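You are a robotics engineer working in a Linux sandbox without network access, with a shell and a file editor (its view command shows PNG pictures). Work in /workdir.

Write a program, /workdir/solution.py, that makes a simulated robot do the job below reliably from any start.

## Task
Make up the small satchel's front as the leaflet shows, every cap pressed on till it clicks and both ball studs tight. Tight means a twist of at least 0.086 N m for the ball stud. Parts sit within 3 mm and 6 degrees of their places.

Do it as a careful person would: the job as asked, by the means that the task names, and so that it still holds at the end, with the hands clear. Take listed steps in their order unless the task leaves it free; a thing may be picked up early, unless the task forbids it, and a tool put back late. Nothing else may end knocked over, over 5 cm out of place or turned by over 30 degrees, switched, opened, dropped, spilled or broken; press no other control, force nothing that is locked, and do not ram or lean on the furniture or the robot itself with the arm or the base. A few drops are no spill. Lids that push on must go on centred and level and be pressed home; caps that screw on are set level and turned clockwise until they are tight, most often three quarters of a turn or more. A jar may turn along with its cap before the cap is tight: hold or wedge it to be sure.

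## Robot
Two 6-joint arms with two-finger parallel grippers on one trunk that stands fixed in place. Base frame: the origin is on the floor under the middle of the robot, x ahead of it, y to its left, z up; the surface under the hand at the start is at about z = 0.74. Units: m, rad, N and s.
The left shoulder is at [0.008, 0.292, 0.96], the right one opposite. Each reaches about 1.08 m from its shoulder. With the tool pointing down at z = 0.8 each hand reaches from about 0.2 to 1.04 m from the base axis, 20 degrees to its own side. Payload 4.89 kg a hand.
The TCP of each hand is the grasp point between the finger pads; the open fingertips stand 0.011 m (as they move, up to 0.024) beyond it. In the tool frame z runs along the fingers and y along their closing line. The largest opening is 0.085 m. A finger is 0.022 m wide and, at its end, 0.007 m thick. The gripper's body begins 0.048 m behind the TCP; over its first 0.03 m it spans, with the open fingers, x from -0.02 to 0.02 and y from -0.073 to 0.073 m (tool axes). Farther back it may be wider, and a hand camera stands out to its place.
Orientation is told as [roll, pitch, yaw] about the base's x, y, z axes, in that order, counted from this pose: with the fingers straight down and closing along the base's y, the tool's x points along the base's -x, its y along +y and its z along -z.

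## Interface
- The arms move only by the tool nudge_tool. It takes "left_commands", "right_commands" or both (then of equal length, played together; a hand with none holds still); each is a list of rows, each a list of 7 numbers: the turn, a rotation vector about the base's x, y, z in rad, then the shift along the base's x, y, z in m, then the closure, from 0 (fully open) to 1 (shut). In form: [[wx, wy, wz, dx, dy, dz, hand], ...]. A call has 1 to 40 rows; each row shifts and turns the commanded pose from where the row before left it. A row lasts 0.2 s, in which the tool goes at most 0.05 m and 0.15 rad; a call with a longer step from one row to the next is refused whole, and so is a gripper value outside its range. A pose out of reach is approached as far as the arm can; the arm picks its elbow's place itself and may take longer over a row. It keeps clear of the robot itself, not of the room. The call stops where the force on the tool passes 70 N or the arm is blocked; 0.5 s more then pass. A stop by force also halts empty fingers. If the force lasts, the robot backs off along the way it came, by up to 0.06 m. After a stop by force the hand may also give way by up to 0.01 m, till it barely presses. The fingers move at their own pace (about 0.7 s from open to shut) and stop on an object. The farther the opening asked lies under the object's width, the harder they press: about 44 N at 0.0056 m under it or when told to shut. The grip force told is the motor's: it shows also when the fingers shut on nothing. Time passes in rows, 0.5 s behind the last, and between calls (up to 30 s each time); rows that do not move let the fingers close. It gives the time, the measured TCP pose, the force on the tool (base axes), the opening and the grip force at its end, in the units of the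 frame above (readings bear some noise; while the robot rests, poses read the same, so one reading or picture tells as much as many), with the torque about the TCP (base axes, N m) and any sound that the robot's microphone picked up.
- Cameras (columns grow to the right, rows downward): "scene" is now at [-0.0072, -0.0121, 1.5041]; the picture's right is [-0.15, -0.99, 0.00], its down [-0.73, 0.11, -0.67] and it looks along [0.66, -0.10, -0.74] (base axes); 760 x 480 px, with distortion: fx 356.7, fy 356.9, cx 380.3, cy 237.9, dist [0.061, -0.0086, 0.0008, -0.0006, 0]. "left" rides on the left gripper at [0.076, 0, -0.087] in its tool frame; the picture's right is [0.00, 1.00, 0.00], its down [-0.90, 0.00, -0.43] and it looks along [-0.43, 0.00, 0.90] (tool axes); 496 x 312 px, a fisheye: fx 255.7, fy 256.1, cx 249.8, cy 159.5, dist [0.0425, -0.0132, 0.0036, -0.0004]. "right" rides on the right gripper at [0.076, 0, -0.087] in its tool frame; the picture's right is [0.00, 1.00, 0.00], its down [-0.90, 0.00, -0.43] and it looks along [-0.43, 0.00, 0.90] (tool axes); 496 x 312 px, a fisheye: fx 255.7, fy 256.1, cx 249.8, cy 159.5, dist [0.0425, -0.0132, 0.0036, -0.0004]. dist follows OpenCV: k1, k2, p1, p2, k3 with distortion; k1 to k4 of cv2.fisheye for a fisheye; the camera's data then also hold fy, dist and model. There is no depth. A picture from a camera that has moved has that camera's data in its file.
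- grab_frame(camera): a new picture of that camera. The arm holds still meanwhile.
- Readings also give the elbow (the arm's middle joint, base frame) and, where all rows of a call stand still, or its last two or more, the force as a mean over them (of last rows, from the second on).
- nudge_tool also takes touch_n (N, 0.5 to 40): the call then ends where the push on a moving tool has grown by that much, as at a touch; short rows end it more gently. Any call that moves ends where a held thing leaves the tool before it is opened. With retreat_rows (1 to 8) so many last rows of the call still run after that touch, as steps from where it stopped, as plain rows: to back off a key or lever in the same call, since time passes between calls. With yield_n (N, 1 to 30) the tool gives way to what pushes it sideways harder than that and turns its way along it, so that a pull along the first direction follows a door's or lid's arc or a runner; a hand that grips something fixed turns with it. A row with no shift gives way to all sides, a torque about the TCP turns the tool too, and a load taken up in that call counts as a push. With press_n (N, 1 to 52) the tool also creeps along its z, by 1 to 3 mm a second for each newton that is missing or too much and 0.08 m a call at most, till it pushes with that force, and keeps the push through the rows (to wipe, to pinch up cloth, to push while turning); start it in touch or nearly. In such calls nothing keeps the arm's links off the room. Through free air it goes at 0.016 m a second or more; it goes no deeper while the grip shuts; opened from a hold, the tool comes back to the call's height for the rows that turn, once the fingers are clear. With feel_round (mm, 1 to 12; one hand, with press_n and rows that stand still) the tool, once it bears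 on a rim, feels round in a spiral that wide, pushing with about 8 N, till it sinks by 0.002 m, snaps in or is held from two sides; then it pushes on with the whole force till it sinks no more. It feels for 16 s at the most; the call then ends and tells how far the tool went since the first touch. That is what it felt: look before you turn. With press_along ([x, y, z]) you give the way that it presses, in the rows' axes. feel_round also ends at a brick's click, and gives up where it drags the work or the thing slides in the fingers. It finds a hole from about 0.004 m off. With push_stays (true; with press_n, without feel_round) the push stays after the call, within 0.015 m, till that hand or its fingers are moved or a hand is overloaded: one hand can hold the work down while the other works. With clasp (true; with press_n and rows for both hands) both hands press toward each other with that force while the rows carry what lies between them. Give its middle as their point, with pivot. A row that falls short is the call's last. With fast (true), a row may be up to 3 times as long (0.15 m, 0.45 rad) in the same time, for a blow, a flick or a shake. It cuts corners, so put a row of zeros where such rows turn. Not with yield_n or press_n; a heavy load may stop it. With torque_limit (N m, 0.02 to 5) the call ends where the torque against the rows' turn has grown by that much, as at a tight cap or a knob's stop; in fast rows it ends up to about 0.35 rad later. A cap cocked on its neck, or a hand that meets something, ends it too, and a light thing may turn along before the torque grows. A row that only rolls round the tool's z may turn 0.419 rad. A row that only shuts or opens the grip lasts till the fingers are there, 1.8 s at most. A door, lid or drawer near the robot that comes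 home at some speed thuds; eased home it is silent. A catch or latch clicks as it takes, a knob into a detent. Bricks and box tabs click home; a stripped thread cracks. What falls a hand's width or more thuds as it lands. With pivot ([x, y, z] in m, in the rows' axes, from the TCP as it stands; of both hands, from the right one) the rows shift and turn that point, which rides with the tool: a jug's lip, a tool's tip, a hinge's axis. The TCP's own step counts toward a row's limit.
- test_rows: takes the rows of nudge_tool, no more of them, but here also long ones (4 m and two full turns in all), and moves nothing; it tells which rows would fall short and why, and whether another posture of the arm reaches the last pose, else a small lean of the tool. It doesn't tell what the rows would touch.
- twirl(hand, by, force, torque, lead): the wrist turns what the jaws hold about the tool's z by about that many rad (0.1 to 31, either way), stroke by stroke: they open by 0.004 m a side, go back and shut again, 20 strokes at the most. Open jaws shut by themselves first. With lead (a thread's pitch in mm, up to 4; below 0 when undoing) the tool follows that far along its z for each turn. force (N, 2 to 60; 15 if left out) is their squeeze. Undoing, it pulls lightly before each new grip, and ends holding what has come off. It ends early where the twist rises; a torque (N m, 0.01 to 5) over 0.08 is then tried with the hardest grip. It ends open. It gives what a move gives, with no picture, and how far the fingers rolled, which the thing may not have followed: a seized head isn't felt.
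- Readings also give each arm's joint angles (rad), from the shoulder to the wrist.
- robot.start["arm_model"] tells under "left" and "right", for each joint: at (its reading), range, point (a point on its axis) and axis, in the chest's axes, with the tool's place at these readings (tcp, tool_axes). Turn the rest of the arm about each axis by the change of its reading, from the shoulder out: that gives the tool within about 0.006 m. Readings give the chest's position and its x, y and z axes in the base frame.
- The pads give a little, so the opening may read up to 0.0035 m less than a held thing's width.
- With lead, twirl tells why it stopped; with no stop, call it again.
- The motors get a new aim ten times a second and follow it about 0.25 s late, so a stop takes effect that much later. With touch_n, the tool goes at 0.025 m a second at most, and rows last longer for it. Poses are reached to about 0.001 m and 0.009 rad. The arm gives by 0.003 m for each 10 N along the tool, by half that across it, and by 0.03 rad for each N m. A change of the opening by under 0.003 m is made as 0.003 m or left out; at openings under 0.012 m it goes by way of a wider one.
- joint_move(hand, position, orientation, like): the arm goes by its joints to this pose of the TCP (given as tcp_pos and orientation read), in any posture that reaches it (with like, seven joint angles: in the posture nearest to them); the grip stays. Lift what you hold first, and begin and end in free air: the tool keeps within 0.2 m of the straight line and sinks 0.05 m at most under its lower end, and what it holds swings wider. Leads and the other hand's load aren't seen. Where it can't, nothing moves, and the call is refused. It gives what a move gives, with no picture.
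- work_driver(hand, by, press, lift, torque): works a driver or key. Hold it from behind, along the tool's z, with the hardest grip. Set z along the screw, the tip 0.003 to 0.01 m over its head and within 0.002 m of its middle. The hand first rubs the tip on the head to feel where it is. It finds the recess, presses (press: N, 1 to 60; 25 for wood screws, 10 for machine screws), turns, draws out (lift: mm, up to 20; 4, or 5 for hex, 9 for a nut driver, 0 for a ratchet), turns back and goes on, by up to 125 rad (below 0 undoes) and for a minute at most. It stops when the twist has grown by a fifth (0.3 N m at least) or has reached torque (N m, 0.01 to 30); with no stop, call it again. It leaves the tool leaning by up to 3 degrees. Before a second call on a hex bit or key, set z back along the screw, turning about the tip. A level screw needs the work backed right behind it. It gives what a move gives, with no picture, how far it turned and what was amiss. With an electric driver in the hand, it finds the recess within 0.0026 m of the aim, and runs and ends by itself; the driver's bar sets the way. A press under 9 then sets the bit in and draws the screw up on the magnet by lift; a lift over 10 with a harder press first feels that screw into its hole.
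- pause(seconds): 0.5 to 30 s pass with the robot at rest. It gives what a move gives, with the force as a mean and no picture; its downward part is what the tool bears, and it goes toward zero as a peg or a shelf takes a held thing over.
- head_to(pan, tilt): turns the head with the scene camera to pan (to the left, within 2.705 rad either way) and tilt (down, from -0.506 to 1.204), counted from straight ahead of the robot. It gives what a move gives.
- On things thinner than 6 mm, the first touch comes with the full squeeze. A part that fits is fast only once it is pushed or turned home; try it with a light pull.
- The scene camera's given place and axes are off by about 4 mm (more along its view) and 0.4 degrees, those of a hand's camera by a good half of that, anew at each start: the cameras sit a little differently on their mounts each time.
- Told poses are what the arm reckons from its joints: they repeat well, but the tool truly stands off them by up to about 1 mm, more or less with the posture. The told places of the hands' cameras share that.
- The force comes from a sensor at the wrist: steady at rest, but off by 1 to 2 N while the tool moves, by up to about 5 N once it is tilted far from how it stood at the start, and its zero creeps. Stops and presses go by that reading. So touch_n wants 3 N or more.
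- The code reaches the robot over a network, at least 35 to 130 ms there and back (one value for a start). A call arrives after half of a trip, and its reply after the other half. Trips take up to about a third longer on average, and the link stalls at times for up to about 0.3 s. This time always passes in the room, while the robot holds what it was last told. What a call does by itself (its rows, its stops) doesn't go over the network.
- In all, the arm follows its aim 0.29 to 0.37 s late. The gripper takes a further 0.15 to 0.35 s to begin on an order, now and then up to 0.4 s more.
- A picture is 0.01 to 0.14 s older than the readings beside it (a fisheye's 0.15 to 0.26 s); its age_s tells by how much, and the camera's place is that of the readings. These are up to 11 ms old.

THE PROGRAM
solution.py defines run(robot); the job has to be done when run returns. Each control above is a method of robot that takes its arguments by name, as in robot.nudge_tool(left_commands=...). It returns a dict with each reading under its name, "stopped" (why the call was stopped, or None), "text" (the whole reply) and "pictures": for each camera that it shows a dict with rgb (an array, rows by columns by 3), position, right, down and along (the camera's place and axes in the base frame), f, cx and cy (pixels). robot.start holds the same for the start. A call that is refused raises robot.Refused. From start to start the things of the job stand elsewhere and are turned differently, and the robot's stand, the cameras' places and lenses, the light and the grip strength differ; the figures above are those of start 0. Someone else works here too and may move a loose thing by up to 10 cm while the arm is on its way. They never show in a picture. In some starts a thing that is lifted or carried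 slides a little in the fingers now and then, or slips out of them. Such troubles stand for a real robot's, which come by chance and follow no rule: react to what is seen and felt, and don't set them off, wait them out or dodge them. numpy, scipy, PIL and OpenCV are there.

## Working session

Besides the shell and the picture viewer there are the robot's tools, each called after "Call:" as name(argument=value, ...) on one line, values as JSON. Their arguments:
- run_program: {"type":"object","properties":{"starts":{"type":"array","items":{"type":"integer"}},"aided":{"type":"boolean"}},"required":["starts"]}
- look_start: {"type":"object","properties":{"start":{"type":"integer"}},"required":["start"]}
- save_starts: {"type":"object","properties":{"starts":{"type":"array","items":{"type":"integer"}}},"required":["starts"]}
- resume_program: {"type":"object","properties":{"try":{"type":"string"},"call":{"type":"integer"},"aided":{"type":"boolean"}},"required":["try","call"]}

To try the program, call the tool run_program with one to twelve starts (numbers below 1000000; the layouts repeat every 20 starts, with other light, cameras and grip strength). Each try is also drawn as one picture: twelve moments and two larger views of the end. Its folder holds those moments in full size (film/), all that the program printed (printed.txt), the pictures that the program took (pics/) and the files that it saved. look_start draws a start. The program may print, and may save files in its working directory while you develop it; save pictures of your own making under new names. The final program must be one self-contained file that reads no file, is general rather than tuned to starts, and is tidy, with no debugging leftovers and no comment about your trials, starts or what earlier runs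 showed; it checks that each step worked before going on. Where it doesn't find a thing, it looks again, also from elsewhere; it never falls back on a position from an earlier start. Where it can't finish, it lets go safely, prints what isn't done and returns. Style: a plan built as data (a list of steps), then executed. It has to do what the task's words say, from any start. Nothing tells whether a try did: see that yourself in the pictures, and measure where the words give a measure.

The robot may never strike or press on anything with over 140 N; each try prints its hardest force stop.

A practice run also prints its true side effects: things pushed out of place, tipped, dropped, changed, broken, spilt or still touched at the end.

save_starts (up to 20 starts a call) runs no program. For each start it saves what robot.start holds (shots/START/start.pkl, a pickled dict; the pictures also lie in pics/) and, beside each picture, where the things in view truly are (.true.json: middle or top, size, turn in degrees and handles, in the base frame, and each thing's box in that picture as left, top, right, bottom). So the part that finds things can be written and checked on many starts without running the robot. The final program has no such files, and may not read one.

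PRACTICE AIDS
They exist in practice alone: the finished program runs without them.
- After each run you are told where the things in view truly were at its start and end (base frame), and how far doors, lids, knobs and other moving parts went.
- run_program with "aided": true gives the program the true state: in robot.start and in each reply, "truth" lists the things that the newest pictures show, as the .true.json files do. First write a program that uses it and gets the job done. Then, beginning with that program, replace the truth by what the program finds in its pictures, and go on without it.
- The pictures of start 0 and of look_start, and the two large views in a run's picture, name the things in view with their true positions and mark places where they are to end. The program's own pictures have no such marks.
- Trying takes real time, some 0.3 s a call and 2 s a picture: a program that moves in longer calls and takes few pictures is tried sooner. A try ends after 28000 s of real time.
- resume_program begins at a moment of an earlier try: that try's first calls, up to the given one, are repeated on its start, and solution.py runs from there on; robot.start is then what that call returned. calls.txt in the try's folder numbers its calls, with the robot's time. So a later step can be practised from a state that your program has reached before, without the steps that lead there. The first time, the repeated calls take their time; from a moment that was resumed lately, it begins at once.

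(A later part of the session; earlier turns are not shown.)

View /workdir/pics/t.png

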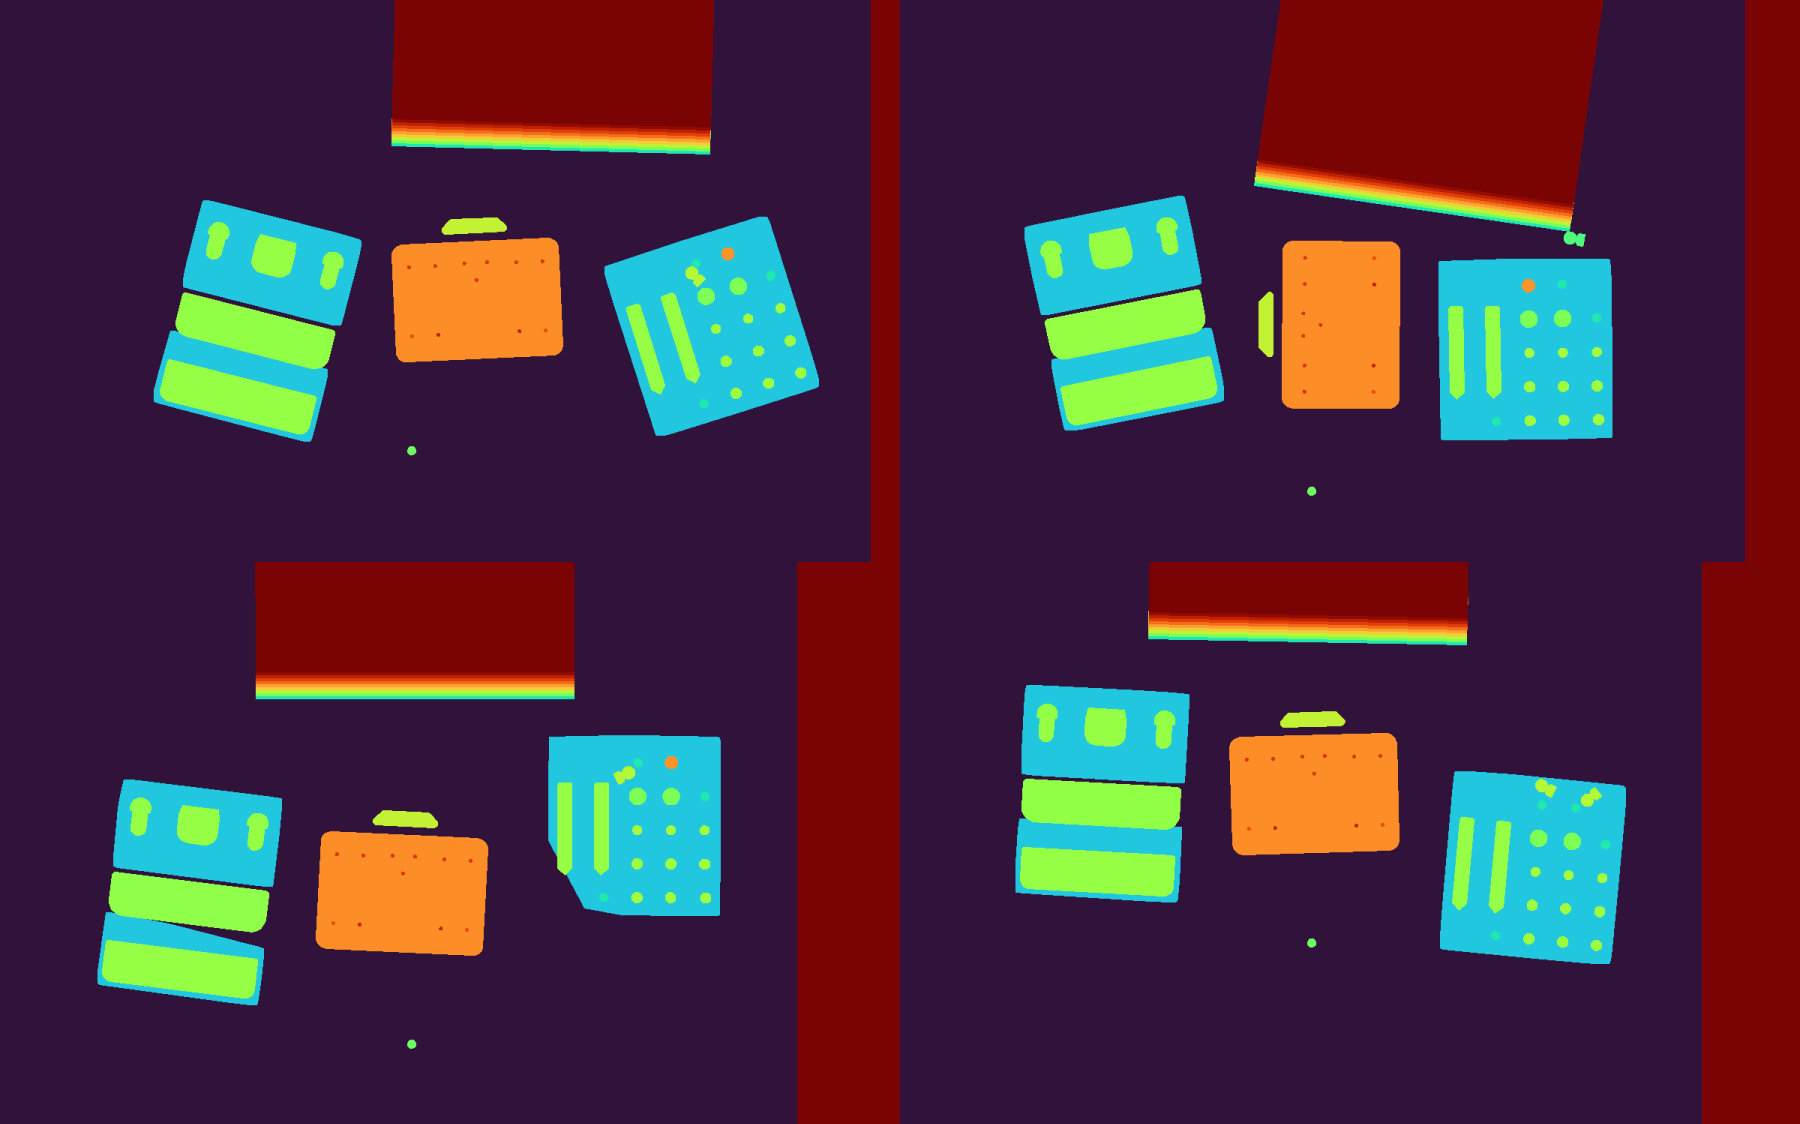

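```bash
cd /workdir; wc -l dev/p*.py; cat dev/p1_*.py dev/p2_*.py
```

```text
   89 dev/p1_geometry.py
  223 dev/p2_shapes.py
  160 dev/p3_vision.py
  179 dev/p4_find.py
  118 dev/p5_hand.py
  162 dev/p6_room.py
  137 dev/p7_plan.py
  387 dev/p8_job.py
 1455 total
from collections import Counter
from dataclasses import dataclass, field
from functools import lru_cache

import cv2
import numpy as np
from scipy.spatial.transform import Rotation

MM = 1e-3
UP = np.array([0.0, 0.0, 1.0])


# ---------------------------------------------------------------- poses

def frame(position=(0, 0, 0), turn=(0, 0, 0)):
    """A 4 x 4 pose from a position and a rotation vector."""
    pose = np.eye(4)
    pose[:3, :3] = cv2.Rodrigues(np.array(turn, float))[0]
    pose[:3, 3] = position
    return pose


def level(position, yaw=0.0):
    return frame(position, (0, 0, yaw))


def inverse(pose):
    return np.linalg.inv(pose)


def carry(pose, points):
    return np.asarray(points, float) @ pose[:3, :3].T + pose[:3, 3]


def shifted(pose, by):
    return frame(by) @ pose


def lifted(pose, height):
    return shifted(pose, (0, 0, height))


def varied(pose, change):
    """The pose shifted by change[:3] and turned in place by change[3:], in the outer axes."""
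    result = frame(turn=change[3:6]) @ pose
    result[:3, 3] = pose[:3, 3] + change[:3]
    return result


def difference(pose, start):
    """The change that takes start to pose; the counterpart of varied."""
    turn = Rotation.from_matrix(pose[:3, :3] @ start[:3, :3].T).as_rotvec()
    return np.r_[pose[:3, 3] - start[:3, 3], turn]


def yaw_of(pose):
    """The turn about the vertical, told by the y axis, so that a lean about that axis doesn't change it."""
    return np.arctan2(-pose[0, 1], pose[1, 1])


def glide(start, end, step, turn):
    """Even steps from one pose to another, with the yaw and the lean changing apart."""
    ends = np.array([np.r_[pose[:3, 3], yaw_of(pose), difference(pose, level((0, 0, 0), yaw_of(pose)))[3:]
                           @ level((0, 0, 0), yaw_of(pose))[:3, :3]] for pose in (start, end)])
    change = ends[1] - ends[0]
    count = max(1, int(np.ceil(max(norm(change[:3]) / step, norm(change[3:]) / turn))))
    return [level(at[:3], at[3]) @ frame(turn=at[4:]) for at in np.linspace(*ends, count + 1)[1:]]


def tilt_of(pose):
    return np.arccos(np.clip(pose[2, 2], -1, 1))


def wrap(angle):
    return (angle + np.pi) % (2 * np.pi) - np.pi


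def norm(vector):
    return float(np.linalg.norm(vector))


def unit(vectors):
    return vectors / (np.linalg.norm(vectors, axis=-1, keepdims=True) + 1e-12)


def lattice(low, high, spacing):
    """Evenly spaced points that fill a box, its faces included."""
    axes = [np.linspace(a, b, 1 + int(np.ceil((b - a) / spacing))) for a, b in zip(low, high)]
    return np.stack(np.meshgrid(*axes, indexing='ij'), -1).reshape(-1, len(axes))


# ---------------------------------------------------------------- shapes (drawn in mm)

STEP, LIGHT_LINE, DARK_LINE = 0, 1, -1
HOLE_RADIUS = 2.5

# Heights of the surfaces that things rest on.
TABLE, BOARD, PEDESTAL, RISER, FACE = 0.740, 0.748, 0.755, 0.757, 0.782

# A colour is a range of log(red / green) and a range of log(blue / green), after white balance.
GREY = (-0.08, 0.08), (-0.11, 0.10)
WOOD = (0.09, 0.27), (-0.38, -0.12)
TAN = (0.10, 0.28), (-0.42, -0.20)
CREAM = (-0.03, 0.12), (-0.32, -0.10)
BROWN = (0.27, 0.62), (-0.48, -0.16)
DARK_BROWN = (0.17, 0.50), (-0.22, 0.02)
GREEN = (-0.75, -0.18), (-0.16, 0.14)
RED = (0.55, 1.40), (-0.25, 0.25)
GOLD = (0.03, 0.50), (-2.00, -0.42)
BLUE = (-1.00, -0.12), (0.18, 1.10)
PINK = (0.22, 0.80), (0.03, 0.40)


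def arc(x, y, radius, start, end):
    angles = np.radians(np.linspace(start, end, 2 + int(abs(end - start) / 12)))
    return np.c_[x + radius * np.cos(angles), y + radius * np.sin(angles)]


def mirrored(right_half):
    """A closed anticlockwise outline from its right half, given from the bottom up."""
    half = np.vstack(right_half).astype(float)
    return np.vstack([half, half[::-1] * (-1, 1), half[:1]])


def rounded(half_width, bottom, top, bottom_radius, top_radius):
    return mirrored([arc(half_width - bottom_radius, bottom + bottom_radius, bottom_radius, -90, 0),
                     arc(half_width - top_radius, top - top_radius, top_radius, 0, 90)])


def raised(line, height):
    """Points in m from a flat line and its height, both in mm."""
    return np.c_[line, np.full(len(line), height)] * MM


def along(line, spacing):
    """Evenly spaced points on a line of points, and the line's direction at each."""
    run = np.r_[0, np.cumsum(np.linalg.norm(np.diff(line, axis=0), axis=1))]
    count = max(2, int(round(run[-1] / spacing)))
    places = (np.arange(count) + 0.5) * run[-1] / count

    def at(offset):
        return np.stack([np.interp(places + offset, run, column) for column in line.T], -1)

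    return at(0), unit(at(0.3 * spacing) - at(-0.3 * spacing))


def contour_of(lines):
    """Points, directions and kinds from (line in m, spacing in mm, kind of edge) entries."""
    pieces = []
    for line, spacing, kind in lines:
        points, directions = along(line, spacing * MM)
        pieces.append((points, directions, np.full(len(points), kind)))
    return [np.concatenate(column) for column in zip(*pieces)]


class Shape:
    """spots are (colour, points) pairs, blocks are sets of points whose hulls hold the shape,
    and rests are the poses in which it may lie on a floor at height 0."""

    def __init__(self, name, spots, blocks, rests, stand):
        self.name, self.spots, self.blocks, self.rests, self.stand = name, spots, blocks, rests, stand
        self.box = np.array([blocks[0].min(0), blocks[0].max(0)])


class Plate(Shape):
    """A flat part with its origin on its face; y points to the satchel's handle."""

    def __init__(self, name, colour, outline, holes=(), stitches=None, marks=(), thickness=4.0, trim=None):
        self.height, self.holes = thickness * MM, np.reshape(holes, (-1, 2))
        spacing = np.clip(np.ptp(outline, axis=0).max() / 80, 0.9, 2.2)
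        lines = [(raised(outline, 0), spacing, STEP)]
        lines += [(raised(arc(x, y, HOLE_RADIUS, 0, 360), 0), 1.0, STEP) for x, y in holes]
        lines += [(raised(mark, 0), 1.5, DARK_LINE) for mark in marks]
        if stitches is not None:
            lines.append((raised(stitches, 0), 0.6 * spacing, LIGHT_LINE))
        self.face = contour_of(lines)
        self.foot = contour_of([(raised(outline, -thickness), spacing, STEP)])
        inner = [spot for spot in lattice(outline.min(0), outline.max(0), 3 * spacing)
                 if cv2.pointPolygonTest(outline.astype(np.float32), tuple(spot), True) > 4.5
                 and np.all(np.linalg.norm(self.holes - spot, axis=1) > 5)]
        spots, blocks = [(colour, raised(inner, 0))], [np.vstack([raised(outline, 0), raised(outline, -thickness)])]
        if trim:
            trim_colour, line, height, radius = trim
            spots.append((trim_colour, along(raised(line, height), 2 * MM)[0]))
            blocks.append(np.vstack([raised(arc(x, y, radius, 0, 360), height + radius) for x, y in line]))
        super().__init__(name, spots, blocks, [frame(UP * self.height)], RISER)

    def contour(self, eye):
        """What a camera at eye (in the part's frame) sees of the edges."""
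        points, directions, _ = self.foot
        facing = np.sum(np.cross(directions, UP) * unit(eye - points), axis=1) > 0.3
        facing &= self.height < 10 * MM
        return [np.concatenate([top, low[facing]]) for top, low in zip(self.face, self.foot)]


class Turned(Shape):
    """A round part with its origin in the middle of its foot, made of convex (radius, height) profiles."""

    def __init__(self, name, colour, profiles, bore=None, may_lie=False):
        self.bore = bore
        self.radius, self.height = np.vstack(profiles).max(0) * MM
        ring = unit(along(arc(0, 0, 1, 0, 360), 0.1)[0])
        bodies = [np.vstack([raised(radius * ring, height) for radius, height in profile]) for profile in profiles]
        inner = np.vstack([0.6 * body[::7] + 0.4 * body.mean(0) for body in bodies])
        if bore:
            inner = raised(0.65 * self.radius / MM * ring[::3], self.height / MM)
        rests = [frame()] + [frame(UP * self.radius, (0, np.pi / 2, 0))] * may_lie
        super().__init__(name, [(colour, inner)], bodies, rests, PEDESTAL)
        self.box = np.array([[-self.radius, -self.radius, 0], [self.radius, self.radius, self.height]])

    def contour(self, eye):
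        """The silhouette from eye (in the part's frame), and the rims of a flat face."""
        sight = unit(UP * self.height / 2 - eye)
        axes = np.linalg.svd(sight[None])[2][1:]

        def flat(points):
            return ((points - eye) @ axes.T * norm(eye) / ((points - eye) @ sight)[:, None] / MM).astype(np.float32)

        rims = [body[cv2.convexHull(flat(body), returnPoints=False)[:, 0]] for body in self.blocks]
        pieces = []
        for rim in rims:
            points, directions, kinds = contour_of([(np.vstack([rim, rim[:1]]), 0.7, STEP)])
            free = np.ones(len(points), bool)
            for hull in (flat(other) for other in rims if other is not rim):
                free &= [cv2.pointPolygonTest(hull, (float(u), float(v)), True) < -0.4 for u, v in flat(points)]
            pieces.append((points[free], directions[free], kinds[free]))
        if self.bore:
            top = self.height / MM if eye[2] > 0 else 0.0
            near = np.degrees(np.arctan2(eye[1], eye[0]))
            pieces.append(contour_of([(raised(arc(0, 0, self.bore, 0, 360), top), 0.6, STEP),
                                      (raised(arc(0, 0, self.radius / MM, near - 55, near + 55), top), 0.7, STEP)]))
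        return [np.concatenate(column) for column in zip(*pieces)]


def domed(radius, side, height):
    angles = np.radians(np.linspace(0, 80, 7))
    return [(radius, 0), *zip(radius * np.cos(angles), side + (height - side) * np.sin(angles) / np.sin(angles[-1]))]


LEAFLET = Plate('leaflet', GREY, rounded(210, 0, 297, 0.3, 0.3), thickness=0.0)
LEAFLET_REST = frame((0, 0, 0.004), (np.radians(60), 0, 0))
SATCHEL = Plate('satchel', BROWN, rounded(111.15, -78.1, 78.1, 14, 14), thickness=42.0,
                stitches=rounded(107.4, -74.3, 74.3, 10.6, 10.6),
                trim=(DARK_BROWN, [(-38, 95), (-29, 104), (29, 104), (38, 95)], -21, 5))
FLAP = Plate('flap panel', GREEN, rounded(105.1, -28.1, 28.1, 19, 4.5),
             [(-89, 6), (-54, 6), (-15, 8), (0, -15), (15, 8), (54, 6), (89, 6)],
             rounded(102.15, -25.05, 25.05, 16, 2.5))
POCKET = Plate('pocket panel', TAN, rounded(102.1, -27.1, 27.1, 13, 3.5), [(-89, -4), (-54, -4), (54, -4), (89, -4)])
BADGE = Plate('cat badge', CREAM, mirrored([arc(11, -8.5, 16.1, -90, 0), (27.1, 11.5), (24, 24.7), (9, 11.6)]),
              [(-15, 5.5), (0, -17.5), (15, 5.5)],
              marks=[[(side * 11.5, low), (side * 22.5, high)]
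                     for side in (-1, 1) for low, high in ((-13, -7.7), (-16.3, -13.5))])
STRAP = Plate('closing strap', DARK_BROWN, mirrored([(0, -61.9), (9.5, -52.8), arc(5.5, 57.7, 4, 0, 90)]),
              [(0, -42), (0, 50)], mirrored([(0, -57.8), (6.55, -51.4), (6.55, 58.7)]))
TAB = Plate('ring tab', RED, rounded(10, -14, 21, 10, 0.3), [(0, 0)],
            trim=(GOLD, [(-12, 19), *arc(0, 22.5, 12, 180, 0), (12, 19)], -2, 1.5))
RIVET_CAP = Turned('rivet cap', GOLD, [domed(6.9, 4.2, 6.8)])
EYE_CAP = Turned('eye cap', BLUE, [domed(6.05, 4.3, 7.2)])
NOSE_CAP = Turned('nose cap', PINK, [domed(6.05, 4.3, 7.2)])
CONCHO = Turned('silver concho', GREY, [[(11.1, 0), (11.1, 4)]], bore=2.6)
STUD = Turned('ball stud', GOLD, [[(7.9, 0), (7.9, 7.2), (5, 9.5)], arc(0, 18.2, 8.25, -70, 80)], may_lie=True)

# The satchel's posts: x, y and height.
POSTS = [(0, 27, 13)] + [(side * x, y, height) for side in (-1, 1) for x, y, height in (
    (15, 50, 13), (54.1, 48.1, 13), (89.2, 48.1, 13), (89.2, -44.1, 9), (54.1, -44.1, 17.5))]


# ---------------------------------------------------------------- the hand's shape
# Its frame has the origin at the TCP, z up along the fingers and y along their closing line.

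FULL_GAP = 0.085
FINGER_REACH = ([0.0, 12.3, 21.3, 29.3, 42.4, 55.3, 68.4, 85.1], [24.0, 24.1, 24.0, 23.6, 22.2, 20.0, 16.6, 10.8])
CAMERA_MOUNT = frame((-0.0757, 0, 0.087), (0, -np.radians(25.51), 0)) @ np.array(
    [[0, 1, 0, 0], [1, 0, 0, 0], [0, 0, -1, 0], [0, 0, 0, 1.0]])


def finger_reach(gap):
    """How far the fingertips stand beyond the TCP at this opening."""
    return float(np.interp(gap / MM, *FINGER_REACH)) * MM


class Pads:
    """The outlines of the wide open finger pads."""

    edges = contour_of([(np.array(line) * MM, 0.6, STEP) for side in (-1, 1) for line in (
        [(-9.3, side * 43.4, -10), (-9.3, side * 48.4, -10)],
        [(-6.5, side * 42.4, -10), (8, side * 42.4, -10)],
        [(10.1, side * 42.4, -8), (10.1, side * 42.4, 15)])])

    def contour(self, eye):
        return self.edges


def hand_boxes(gap):
    """Boxes in the hand's frame that hold the fingers and the gripper's body."""
    inner, tip = gap / 2 - 0.7 * MM, -finger_reach(gap)
    boxes = [[(-0.022, -0.075, 0.046), (0.022, 0.075, 0.12)]]
    for side in (-1, 1):
        for half, thickness, low, high in ((0.011, 0.009, tip, tip + 0.040), (0.010, 0.017, tip + 0.004, tip + 0.040),
                                           (0.019, 0.040, tip + 0.034, 0.050)):
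            near, far = sorted((side * inner, side * (inner + thickness)))
            boxes.append([(-half, near, low), (half, far, high)])
    return np.array(boxes)


@lru_cache(maxsize=None)
def hand_points(gap):
    """Points that fill the fingers, the gripper, its camera and the wrist's tube."""
    fingers = [lattice(low, high, 0.004 if high[0] < 0.015 else 0.012) for low, high in hand_boxes(gap)]
    camera = carry(CAMERA_MOUNT, lattice((-0.018, -0.018, -0.030), (0.018, 0.018, 0.005), 0.012))
    tube = [raised(arc(0, 0, radius, 0, 360), height) for radius, height in ((40, 72), (42, 110), (48, 150), (50, 200))]
    return np.vstack([*fingers, camera, *tube])
```

```bash
cd /workdir; cat dev/p3_*.py dev/p4_*.py
```

```text
# ---------------------------------------------------------------- pictures

def tint_of(rgb):
    logs = np.log(rgb + 0.03)
    return logs[..., ::2] - logs[..., 1:2]


def likeness(tints, colour):
    """From 0 to 1, how well each (least tint, greatest tint) meets a colour's ranges."""
    low, high = np.array(colour, np.float32).T
    return np.prod(np.clip(0.5 + np.minimum(tints[..., 2:] - low, high - tints[..., :2]) / 0.06, 0, 1), axis=-1)


def white_balance(images):
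    """The gains that make the commonest nearly grey tint, the table's, grey."""
    rgb = np.concatenate([cv2.blur(image, (3, 3)).reshape(-1, 3)[::3] for image in images]) / 255
    tints = tint_of(rgb[(rgb.min(1) > 0.25) & (rgb.max(1) < 0.95)])
    grey = np.array([0.04, -0.10])
    for radius in (0.2, 0.12, 0.08, 0.06, 0.06):
        grey = np.median(tints[np.linalg.norm(tints - grey, axis=1) < radius], axis=0)
    return np.exp(-1.06 * np.array([grey[0], 0, grey[1]]))


class Picture:
    """A picture with its lens; pose is the camera's, and screens are (pose, box) pairs that hide things."""

    def __init__(self, data, gains=1.0):
        raw = cv2.GaussianBlur(data['rgb'].astype(np.float32) / 255, (0, 0), 0.6)
        self.rgb = raw * np.float32(gains)
        self.lab = cv2.cvtColor(self.rgb / np.float32(np.max(gains)), cv2.COLOR_RGB2Lab)
        burnt = 0.15 * np.clip((raw - 0.93) / 0.05, 0, 1)  # an overexposed channel may be brighter than it reads
        self.tint = np.dstack([tint_of(self.rgb) - burnt[..., 1:2], tint_of(self.rgb) + burnt[..., ::2]])
        self.focal, self.centre = np.array([data['f'], data['fy']]), np.array([data['cx'], data['cy']])
        self.bend, self.fisheye = np.array(data['dist'], float), data['model'] == 'fisheye'
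        self.pose = frame(data['position'])
        axes = np.array([data['right'], data['down'], data['along']]).T
        self.pose[:3, :3] = Rotation.from_matrix(axes).as_matrix()
        self.screens = []

    def pixels(self, points):
        """Where points in the camera's frame fall in the picture."""
        x, y, z = np.moveaxis(points, -1, 0)
        k = self.bend
        if self.fisheye:
            radius = np.hypot(x, y) + 1e-12
            angle = np.arctan2(radius, z)
            scale = angle * np.polyval([*k[::-1], 1], np.minimum(angle, 1.4) ** 2) / radius
            u, v = x * scale, y * scale
        else:
            x, y = x / np.maximum(z, 1e-3), y / np.maximum(z, 1e-3)
            square = x * x + y * y
            scale = np.polyval([k[4], k[1], k[0], 1], np.minimum(square, 3))
            u = x * scale + 2 * k[2] * x * y + k[3] * (square + 2 * x * x)
            v = y * scale + 2 * k[3] * x * y + k[2] * (square + 2 * y * y)
        return np.stack([u, v], -1) * self.focal + self.centre

    def project(self, points):
        return self.pixels(carry(inverse(self.pose), points))

    def shows(self, points, margin=3):
        """Which points in the base frame lie in the picture and behind no screen."""
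        pixels = self.project(points)
        seen = np.all((pixels > margin) & (pixels < np.array(self.rgb.shape[1::-1]) - 1 - margin), axis=-1)
        for pose, (low, high) in self.screens:
            back = inverse(pose)
            eye = carry(back, self.pose[:3, 3])
            way = carry(back, points) - eye + 1e-12
            first, second = (low - eye) / way, (high - eye) / way
            enter, leave = np.minimum(first, second).max(-1), np.maximum(first, second).min(-1)
            seen &= (enter > leave) | (enter > 1) | (leave < 0)
        return seen


def sample(image, pixels):
    pixels = pixels.astype(np.float32)
    return cv2.remap(image, pixels[..., 0], pixels[..., 1], cv2.INTER_CUBIC, borderMode=cv2.BORDER_REPLICATE)


# ---------------------------------------------------------------- fitting a shape's edges

def edge_offsets(picture, pixels, normals, kinds, reach):
    """For each pixel, the offset along its normal to the best edge of its kind, and that edge's worth."""
    steps = np.arange(-int(2 * reach) - 5, int(2 * reach) + 6) / 2
    across = pixels[:, None] + normals[:, None] * steps[:, None]
    sideways = normals[:, None, ::-1] * (0.7, -0.7)
    profile = sum(sample(picture.lab, across + k * sideways) for k in (-1, 0, 1)) / 3
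    step = np.linalg.norm(profile[:, 6:-2] - profile[:, 2:-6], axis=-1)
    light = profile[..., 0] * kinds[:, None]
    before, after = light[:, 4:-4] - light[:, :-8], light[:, 4:-4] - light[:, 8:]
    is_step = (kinds == STEP)[:, None]
    response = np.where(is_step, step, (before + after) / 2)
    strength = np.maximum(np.where(is_step, step / 2, np.minimum(before, after)), 0)[:, 1:-1]
    left, middle, right = response[:, :-2], response[:, 1:-1], response[:, 2:]
    places = steps[5:-5] + 0.25 * np.clip((right - left) / (2 * middle - left - right + 1e-6), -1, 1)
    worth = np.where((middle >= left) & (middle > right), strength ** 2 / (strength ** 2 + 9), 0)
    best = np.argmax(worth * np.exp(-0.5 * (places / reach) ** 2), axis=1)
    rows = np.arange(len(best))
    return places[rows, best], worth[rows, best]


def match_edges(picture, shape, in_camera, reach):
    """The shape's visible edge points, with the edge that each one finds in the picture."""
    points, directions, kinds = shape.contour(inverse(in_camera)[:3, 3])
    if not isinstance(shape, Pads):
        seen = picture.shows(carry(picture.pose @ in_camera, points))
        points, directions, kinds = points[seen], directions[seen], kinds[seen]
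    if len(points) == 0:
        return points, np.zeros((0, 2)), np.zeros((0, 2)), np.zeros(0), np.zeros(0)
    pixels = picture.pixels(carry(in_camera, points))
    normals = unit(picture.pixels(carry(in_camera, points + 1e-4 * directions)) - pixels)[:, ::-1] * (1, -1)
    offsets, worth = edge_offsets(picture, pixels, normals, kinds, reach)
    return points, normals, pixels + normals * offsets[:, None], offsets, worth


def align(sights, spread, reaches):
    """Finds the changes that lay each (picture, shape, changes -> pose in camera) on its edges.

    spread is how large each change is likely to be. Gives the changes, their remaining spread,
    and the share of each sight's edges that the picture bears out.
    """
    spread = np.maximum(spread, 1e-7)
    changes, steps = np.zeros(len(spread)), np.eye(len(spread)) * 1e-5
    for reach in reaches:
        matches = [match_edges(picture, shape, place(changes), reach) for picture, shape, place in sights]
        worth = np.concatenate([match[4] for match in matches])

        def misses(at):
            return np.concatenate([np.sum((picture.pixels(carry(place(at), points)) - found) * normals, axis=1)
                                   for (picture, _, place), (points, normals, found, _, _) in zip(sights, matches)])

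        miss = misses(changes)
        slopes = np.stack([misses(changes + step) - miss for step in steps], -1) / 1e-5
        move = np.zeros(len(spread))
        for _ in range(4):
            weights = 2 * worth / (1 + ((miss + slopes @ move) / (0.3 * reach)) ** 2) ** 2
            stiffness = slopes.T @ (slopes * weights[:, None]) + np.diag(spread ** -2)
            move = -np.linalg.solve(stiffness, slopes.T @ (weights * miss) + changes / spread ** 2)
        changes = changes + move
    shares = []
    for picture, shape, place in sights:
        offsets, worth = match_edges(picture, shape, place(changes), 1.5)[3:]
        shares.append(np.sum(worth * np.exp(-(offsets / 0.8) ** 2)) / max(len(worth), 20))
    return changes, np.sqrt(np.diag(np.linalg.inv(stiffness))), shares


@dataclass
class Fit:
    pose: np.ndarray
    share: float
    doubt: np.ndarray = field(default_factory=lambda: np.zeros(6))


def fit(shape, pose, pictures, spread, reaches=(5, 3.5, 2.5, 1.5, 1.5)):
    """Refines a pose in the base frame; spread is in mm and mrad."""
    sights = [(picture, shape, lambda change, back=inverse(picture.pose): back @ varied(pose, change))
              for picture in pictures]
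    change, doubt, shares = align(sights, np.array(spread) * MM, reaches)
    return Fit(varied(pose, change), float(np.mean(shares)), doubt)


# ---------------------------------------------------------------- finding things

LEAST_SCORE = 0.25


@dataclass(eq=False)
class Thing:
    shape: Shape
    pose: np.ndarray
    score: float = 1.0

    @property
    def middle(self):
        return carry(self.pose, self.shape.box.mean(0))

    def repeats(self, other, pictures):
        """Whether this is only another reading of what the pictures show of the other."""
        if self.shape.spots[0][0] != other.shape.spots[0][0]:
            return False
        shares = []
        for picture in pictures:
            hulls = [cv2.convexHull(picture.project(carry(thing.pose, np.vstack(thing.shape.blocks))).astype(np.float32))
                     for thing in (self, other)]
            shares.append(cv2.intersectConvexConvex(*hulls)[0] / max(1, min(map(cv2.contourArea, hulls))))
        return np.mean(shares) > 0.4


def is_round(shape, pose):
    """Whether the shape looks the same however it is turned about the vertical."""
    return isinstance(shape, Turned) and abs(pose[2, 2]) > 0.9


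def colour_match(shape, pose, pictures):
    """From 0 to 1, how well the pictures show the shape's colours where this pose puts them."""
    matches = []
    for colour, spots in shape.spots:
        points = carry(pose, spots)
        values = np.concatenate([likeness(sample(picture.tint, picture.project(points)[None])[0], colour)
                                 [picture.shows(points)] for picture in pictures])
        matches.append(values.mean() if len(values) else 0.0)
    return matches[0] * np.mean(matches) ** 0.5


def judged(shape, pose, pictures, spread, reaches=(5, 3.5, 2.5, 1.5, 1.5)):
    """Fits a shape near a pose, and scores it by its edges and its colours."""
    pictures = [picture for picture in pictures if picture.shows(carry(pose, shape.spots[0][1])).mean() > 0.3]
    if not pictures:
        return Thing(shape, pose, 0.0)
    result = fit(shape, pose, pictures, spread, reaches)
    return Thing(shape, result.pose, result.share * colour_match(shape, result.pose, pictures))


def best_reading(shape, pose, pictures, reaches=(5, 3.5, 2.5, 1.5, 1.5)):
    """Like judged, but it also tries the shape the other way round, and a long one shifted along its length."""
    if is_round(shape, pose):
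        return judged(shape, pose, pictures, [3, 3, 2, 0, 0, 0], reaches)
    middle, size = carry(pose, shape.box.mean(0)), np.ptp(shape.box, axis=0)
    length = pose[:3, np.argmax(size)]
    shifts = (0, -5 * MM, 5 * MM) if size.max() > 3 * np.median(size) else (0,)
    starts = [level(middle + shift * length, turn) @ shifted(pose, -middle) for turn in (0, np.pi) for shift in shifts]
    return max((judged(shape, start, pictures, [3, 3, 2, 0, 0, 80], reaches) for start in starts),
               key=lambda thing: thing.score)


class TopView:
    """What some pictures show of level planes, as maps whose rows run along x and columns along y."""

    def __init__(self, pictures, centre, half_size, cell=1.5 * MM):
        self.pictures, self.cell, self.cache = pictures, cell, {}
        self.counts = 4 * np.ceil(np.broadcast_to(half_size, 2) / cell / 2).astype(int)
        self.corner = np.array(centre[:2]) - cell * (self.counts - 1) / 2

    def places(self, cells):
        return self.corner + self.cell * np.asarray(cells)

    def covers(self, point):
        """Whether a point lies well within the maps and shows in at least two pictures."""
        cell = (point[:2] - self.corner) / self.cell
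        return (np.all((cell > 15) & (cell < self.counts - 15))
                and sum(picture.shows(point, 25) for picture in self.pictures) >= min(2, len(self.pictures)))

    def layers(self, height):
        """Each picture's weights and tints at this height, and their mean edges as doubled angles."""
        height = round(height / 0.003) * 0.003
        if height not in self.cache:
            coarse = self.places(np.moveaxis(np.indices(self.counts // 4), 0, -1) * 4 + 1.5)
            points = np.dstack([coarse, np.full(coarse.shape[:2], height)])
            size = tuple(self.counts[::-1].tolist())
            weights, tints, edges = [], [], []
            for picture in self.pictures:
                pixels = cv2.resize(picture.project(points), size)
                weights.append(cv2.resize(picture.shows(points, 6).astype(np.float32), size))
                tints.append(sample(picture.tint, pixels))
                lab = sample(picture.lab, pixels)
                by_x, by_y = cv2.Sobel(lab, -1, 0, 1) / 4, cv2.Sobel(lab, -1, 1, 0) / 4
                edge = np.dstack([np.sum(by_x ** 2 - by_y ** 2, -1), np.sum(2 * by_x * by_y, -1)])
                edges.append(edge / (np.sum(by_x ** 2 + by_y ** 2, -1)[..., None] + 60))
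            weights = np.array(weights) / np.maximum(np.sum(weights, 0), 1)
            self.cache[height] = weights, np.array(tints), np.sum(weights[..., None] * edges, 0)
        return self.cache[height]

    def coloured(self, colour, height):
        weights, tints, _ = self.layers(height)
        return np.sum(weights * likeness(tints, colour), 0)

    def guesses(self, shape, rest, floor, bears, count):
        """The likeliest poses of a shape that lies like this on this floor, with their worth."""
        points, directions, kinds = shape.contour(carry(inverse(rest), 0.2 * UP))
        chosen = np.flatnonzero(kinds == STEP)[::max(1, np.sum(kinds == STEP) // 60)]
        points, directions = carry(rest, points[chosen]), directions[chosen] @ rest[:3, :3].T
        if not np.any(bears(self.places(lattice((0, 0), self.counts, 6)), floor)):
            return []
        colour, spots = shape.spots[0]
        spots = carry(rest, spots[::max(1, len(spots) // 25)])
        height = floor + np.median(points[:, 2])
        tinted = self.coloured(colour, height).astype(np.float32)
        radius = int(np.linalg.norm(points[:, :2], axis=1).max() / self.cell) + 2
        edges, tints = (np.pad(cv2.GaussianBlur(layer, (0, 0), 0.8), radius).ravel()
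                        for layer in (self.layers(height)[2][..., 0], tinted))
        slants = np.pad(cv2.GaussianBlur(self.layers(height)[2][..., 1], (0, 0), 0.8), radius).ravel()
        cells = np.argwhere(cv2.blur(tinted, (5, 5)) > 0.3)
        cells = cells[bears(self.places(cells), floor) & ((cells.sum(1) % 2 == 0) | (radius < 30))]
        strides = np.array([tinted.shape[1] + 2 * radius, 1])
        starts = ((cells + radius) @ strides)[:, None]
        yaws = [0.0] if is_round(shape, rest) else np.linspace(0, 2 * np.pi, 12 + 2 * radius, endpoint=False)
        worths = []
        for yaw in yaws:
            on_edges, on_spots = (starts + np.round(carry(level((0, 0, 0), yaw), at)[:, :2] / self.cell).astype(int) @ strides
                                  for at in (points, spots))
            doubled = 2 * (np.arctan2(directions[:, 1], directions[:, 0]) + yaw + np.pi / 2).astype(np.float32)
            outline = (edges[on_edges] @ np.cos(doubled) + slants[on_edges] @ np.sin(doubled)) / len(points)
            worths.append((outline + tints[on_spots].mean(1)) / 2)
        worths, guesses = np.array(worths), []
        best = worths.max(0)
        while len(guesses) < count and len(best) and best.max() > 0.45:
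            peak = np.argmax(best)
            pose = level((*self.places(cells[peak]), floor), yaws[np.argmax(worths[:, peak])]) @ rest
            guesses.append((best[peak], pose))
            best[np.linalg.norm(cells - cells[peak], axis=1) < 6] = 0
        return guesses

    def find(self, shape, floors, bears, count):
        """Things of this shape on those floors for which bears(places, floor) holds, best first."""
        things = []
        for rest in shape.rests:
            guesses = [guess for floor in floors if floor != shape.stand or rest is shape.rests[0]
                       for guess in self.guesses(shape, rest, floor, bears, count)]
            guesses = sorted(guesses, key=lambda guess: -guess[0])[:count + 1 if isinstance(shape, Plate) else None]
            things += [best_reading(shape, pose, self.pictures) for _, pose in guesses]
        return sorted(things, key=lambda thing: -thing.score)


def find_wall(scene):
    """The y of the wall on the right, from the dark crease along its foot."""
    xs, ys = np.arange(0.36, 0.95, 0.004), np.arange(-0.9, -0.4, 0.002)
    points = np.stack(np.meshgrid(xs, ys, TABLE, indexing='ij'), -1)[:, :, 0]
    light = sample(scene.lab[..., 0], scene.project(points))
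    return float(ys[6 + np.argmax(np.median(light[:, 12:] + light[:, :-12] - 2 * light[:, 6:-6], axis=0))])


def find_leaflet(scene, behind):
    """The pose of the leaflet's foot: it is a busy patch with a calm border, farther off than behind."""
    light = scene.lab[..., 0]
    slope = np.hypot(cv2.Sobel(light, -1, 0, 1), cv2.Sobel(light, -1, 1, 0)) / 4
    busy = cv2.GaussianBlur(slope ** 2 / (slope ** 2 + 25), (0, 0), 1.2)
    inside = raised(lattice((-195, 15), (195, 255), 30), 0)
    outside = along(raised(rounded(228, -20, 315, 1, 1), 0), 25 * MM)[0]
    places = lattice((behind[0] + 0.06, behind[1] - 0.3, TABLE), (behind[0] + 0.36, behind[1] + 0.3, TABLE), 0.01)
    things = []
    for yaw in np.radians(np.arange(-120, -59, 5)):
        pose = level((0, 0, 0), yaw) @ LEAFLET_REST
        within, around = (sample(busy, scene.project(places[:, None] + carry(pose, points))).mean(1)
                          for points in (inside, outside))
        things.append(Thing(LEAFLET, shifted(pose, places[np.argmax(within - around)]), np.max(within - around)))
    fits = [fit(LEAFLET, thing.pose, [scene], [20, 20, 0, 0, 0, 80])
            for thing in sorted(things, key=lambda thing: -thing.score)[:4]]
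    return max(fits, key=lambda result: result.share).pose
```

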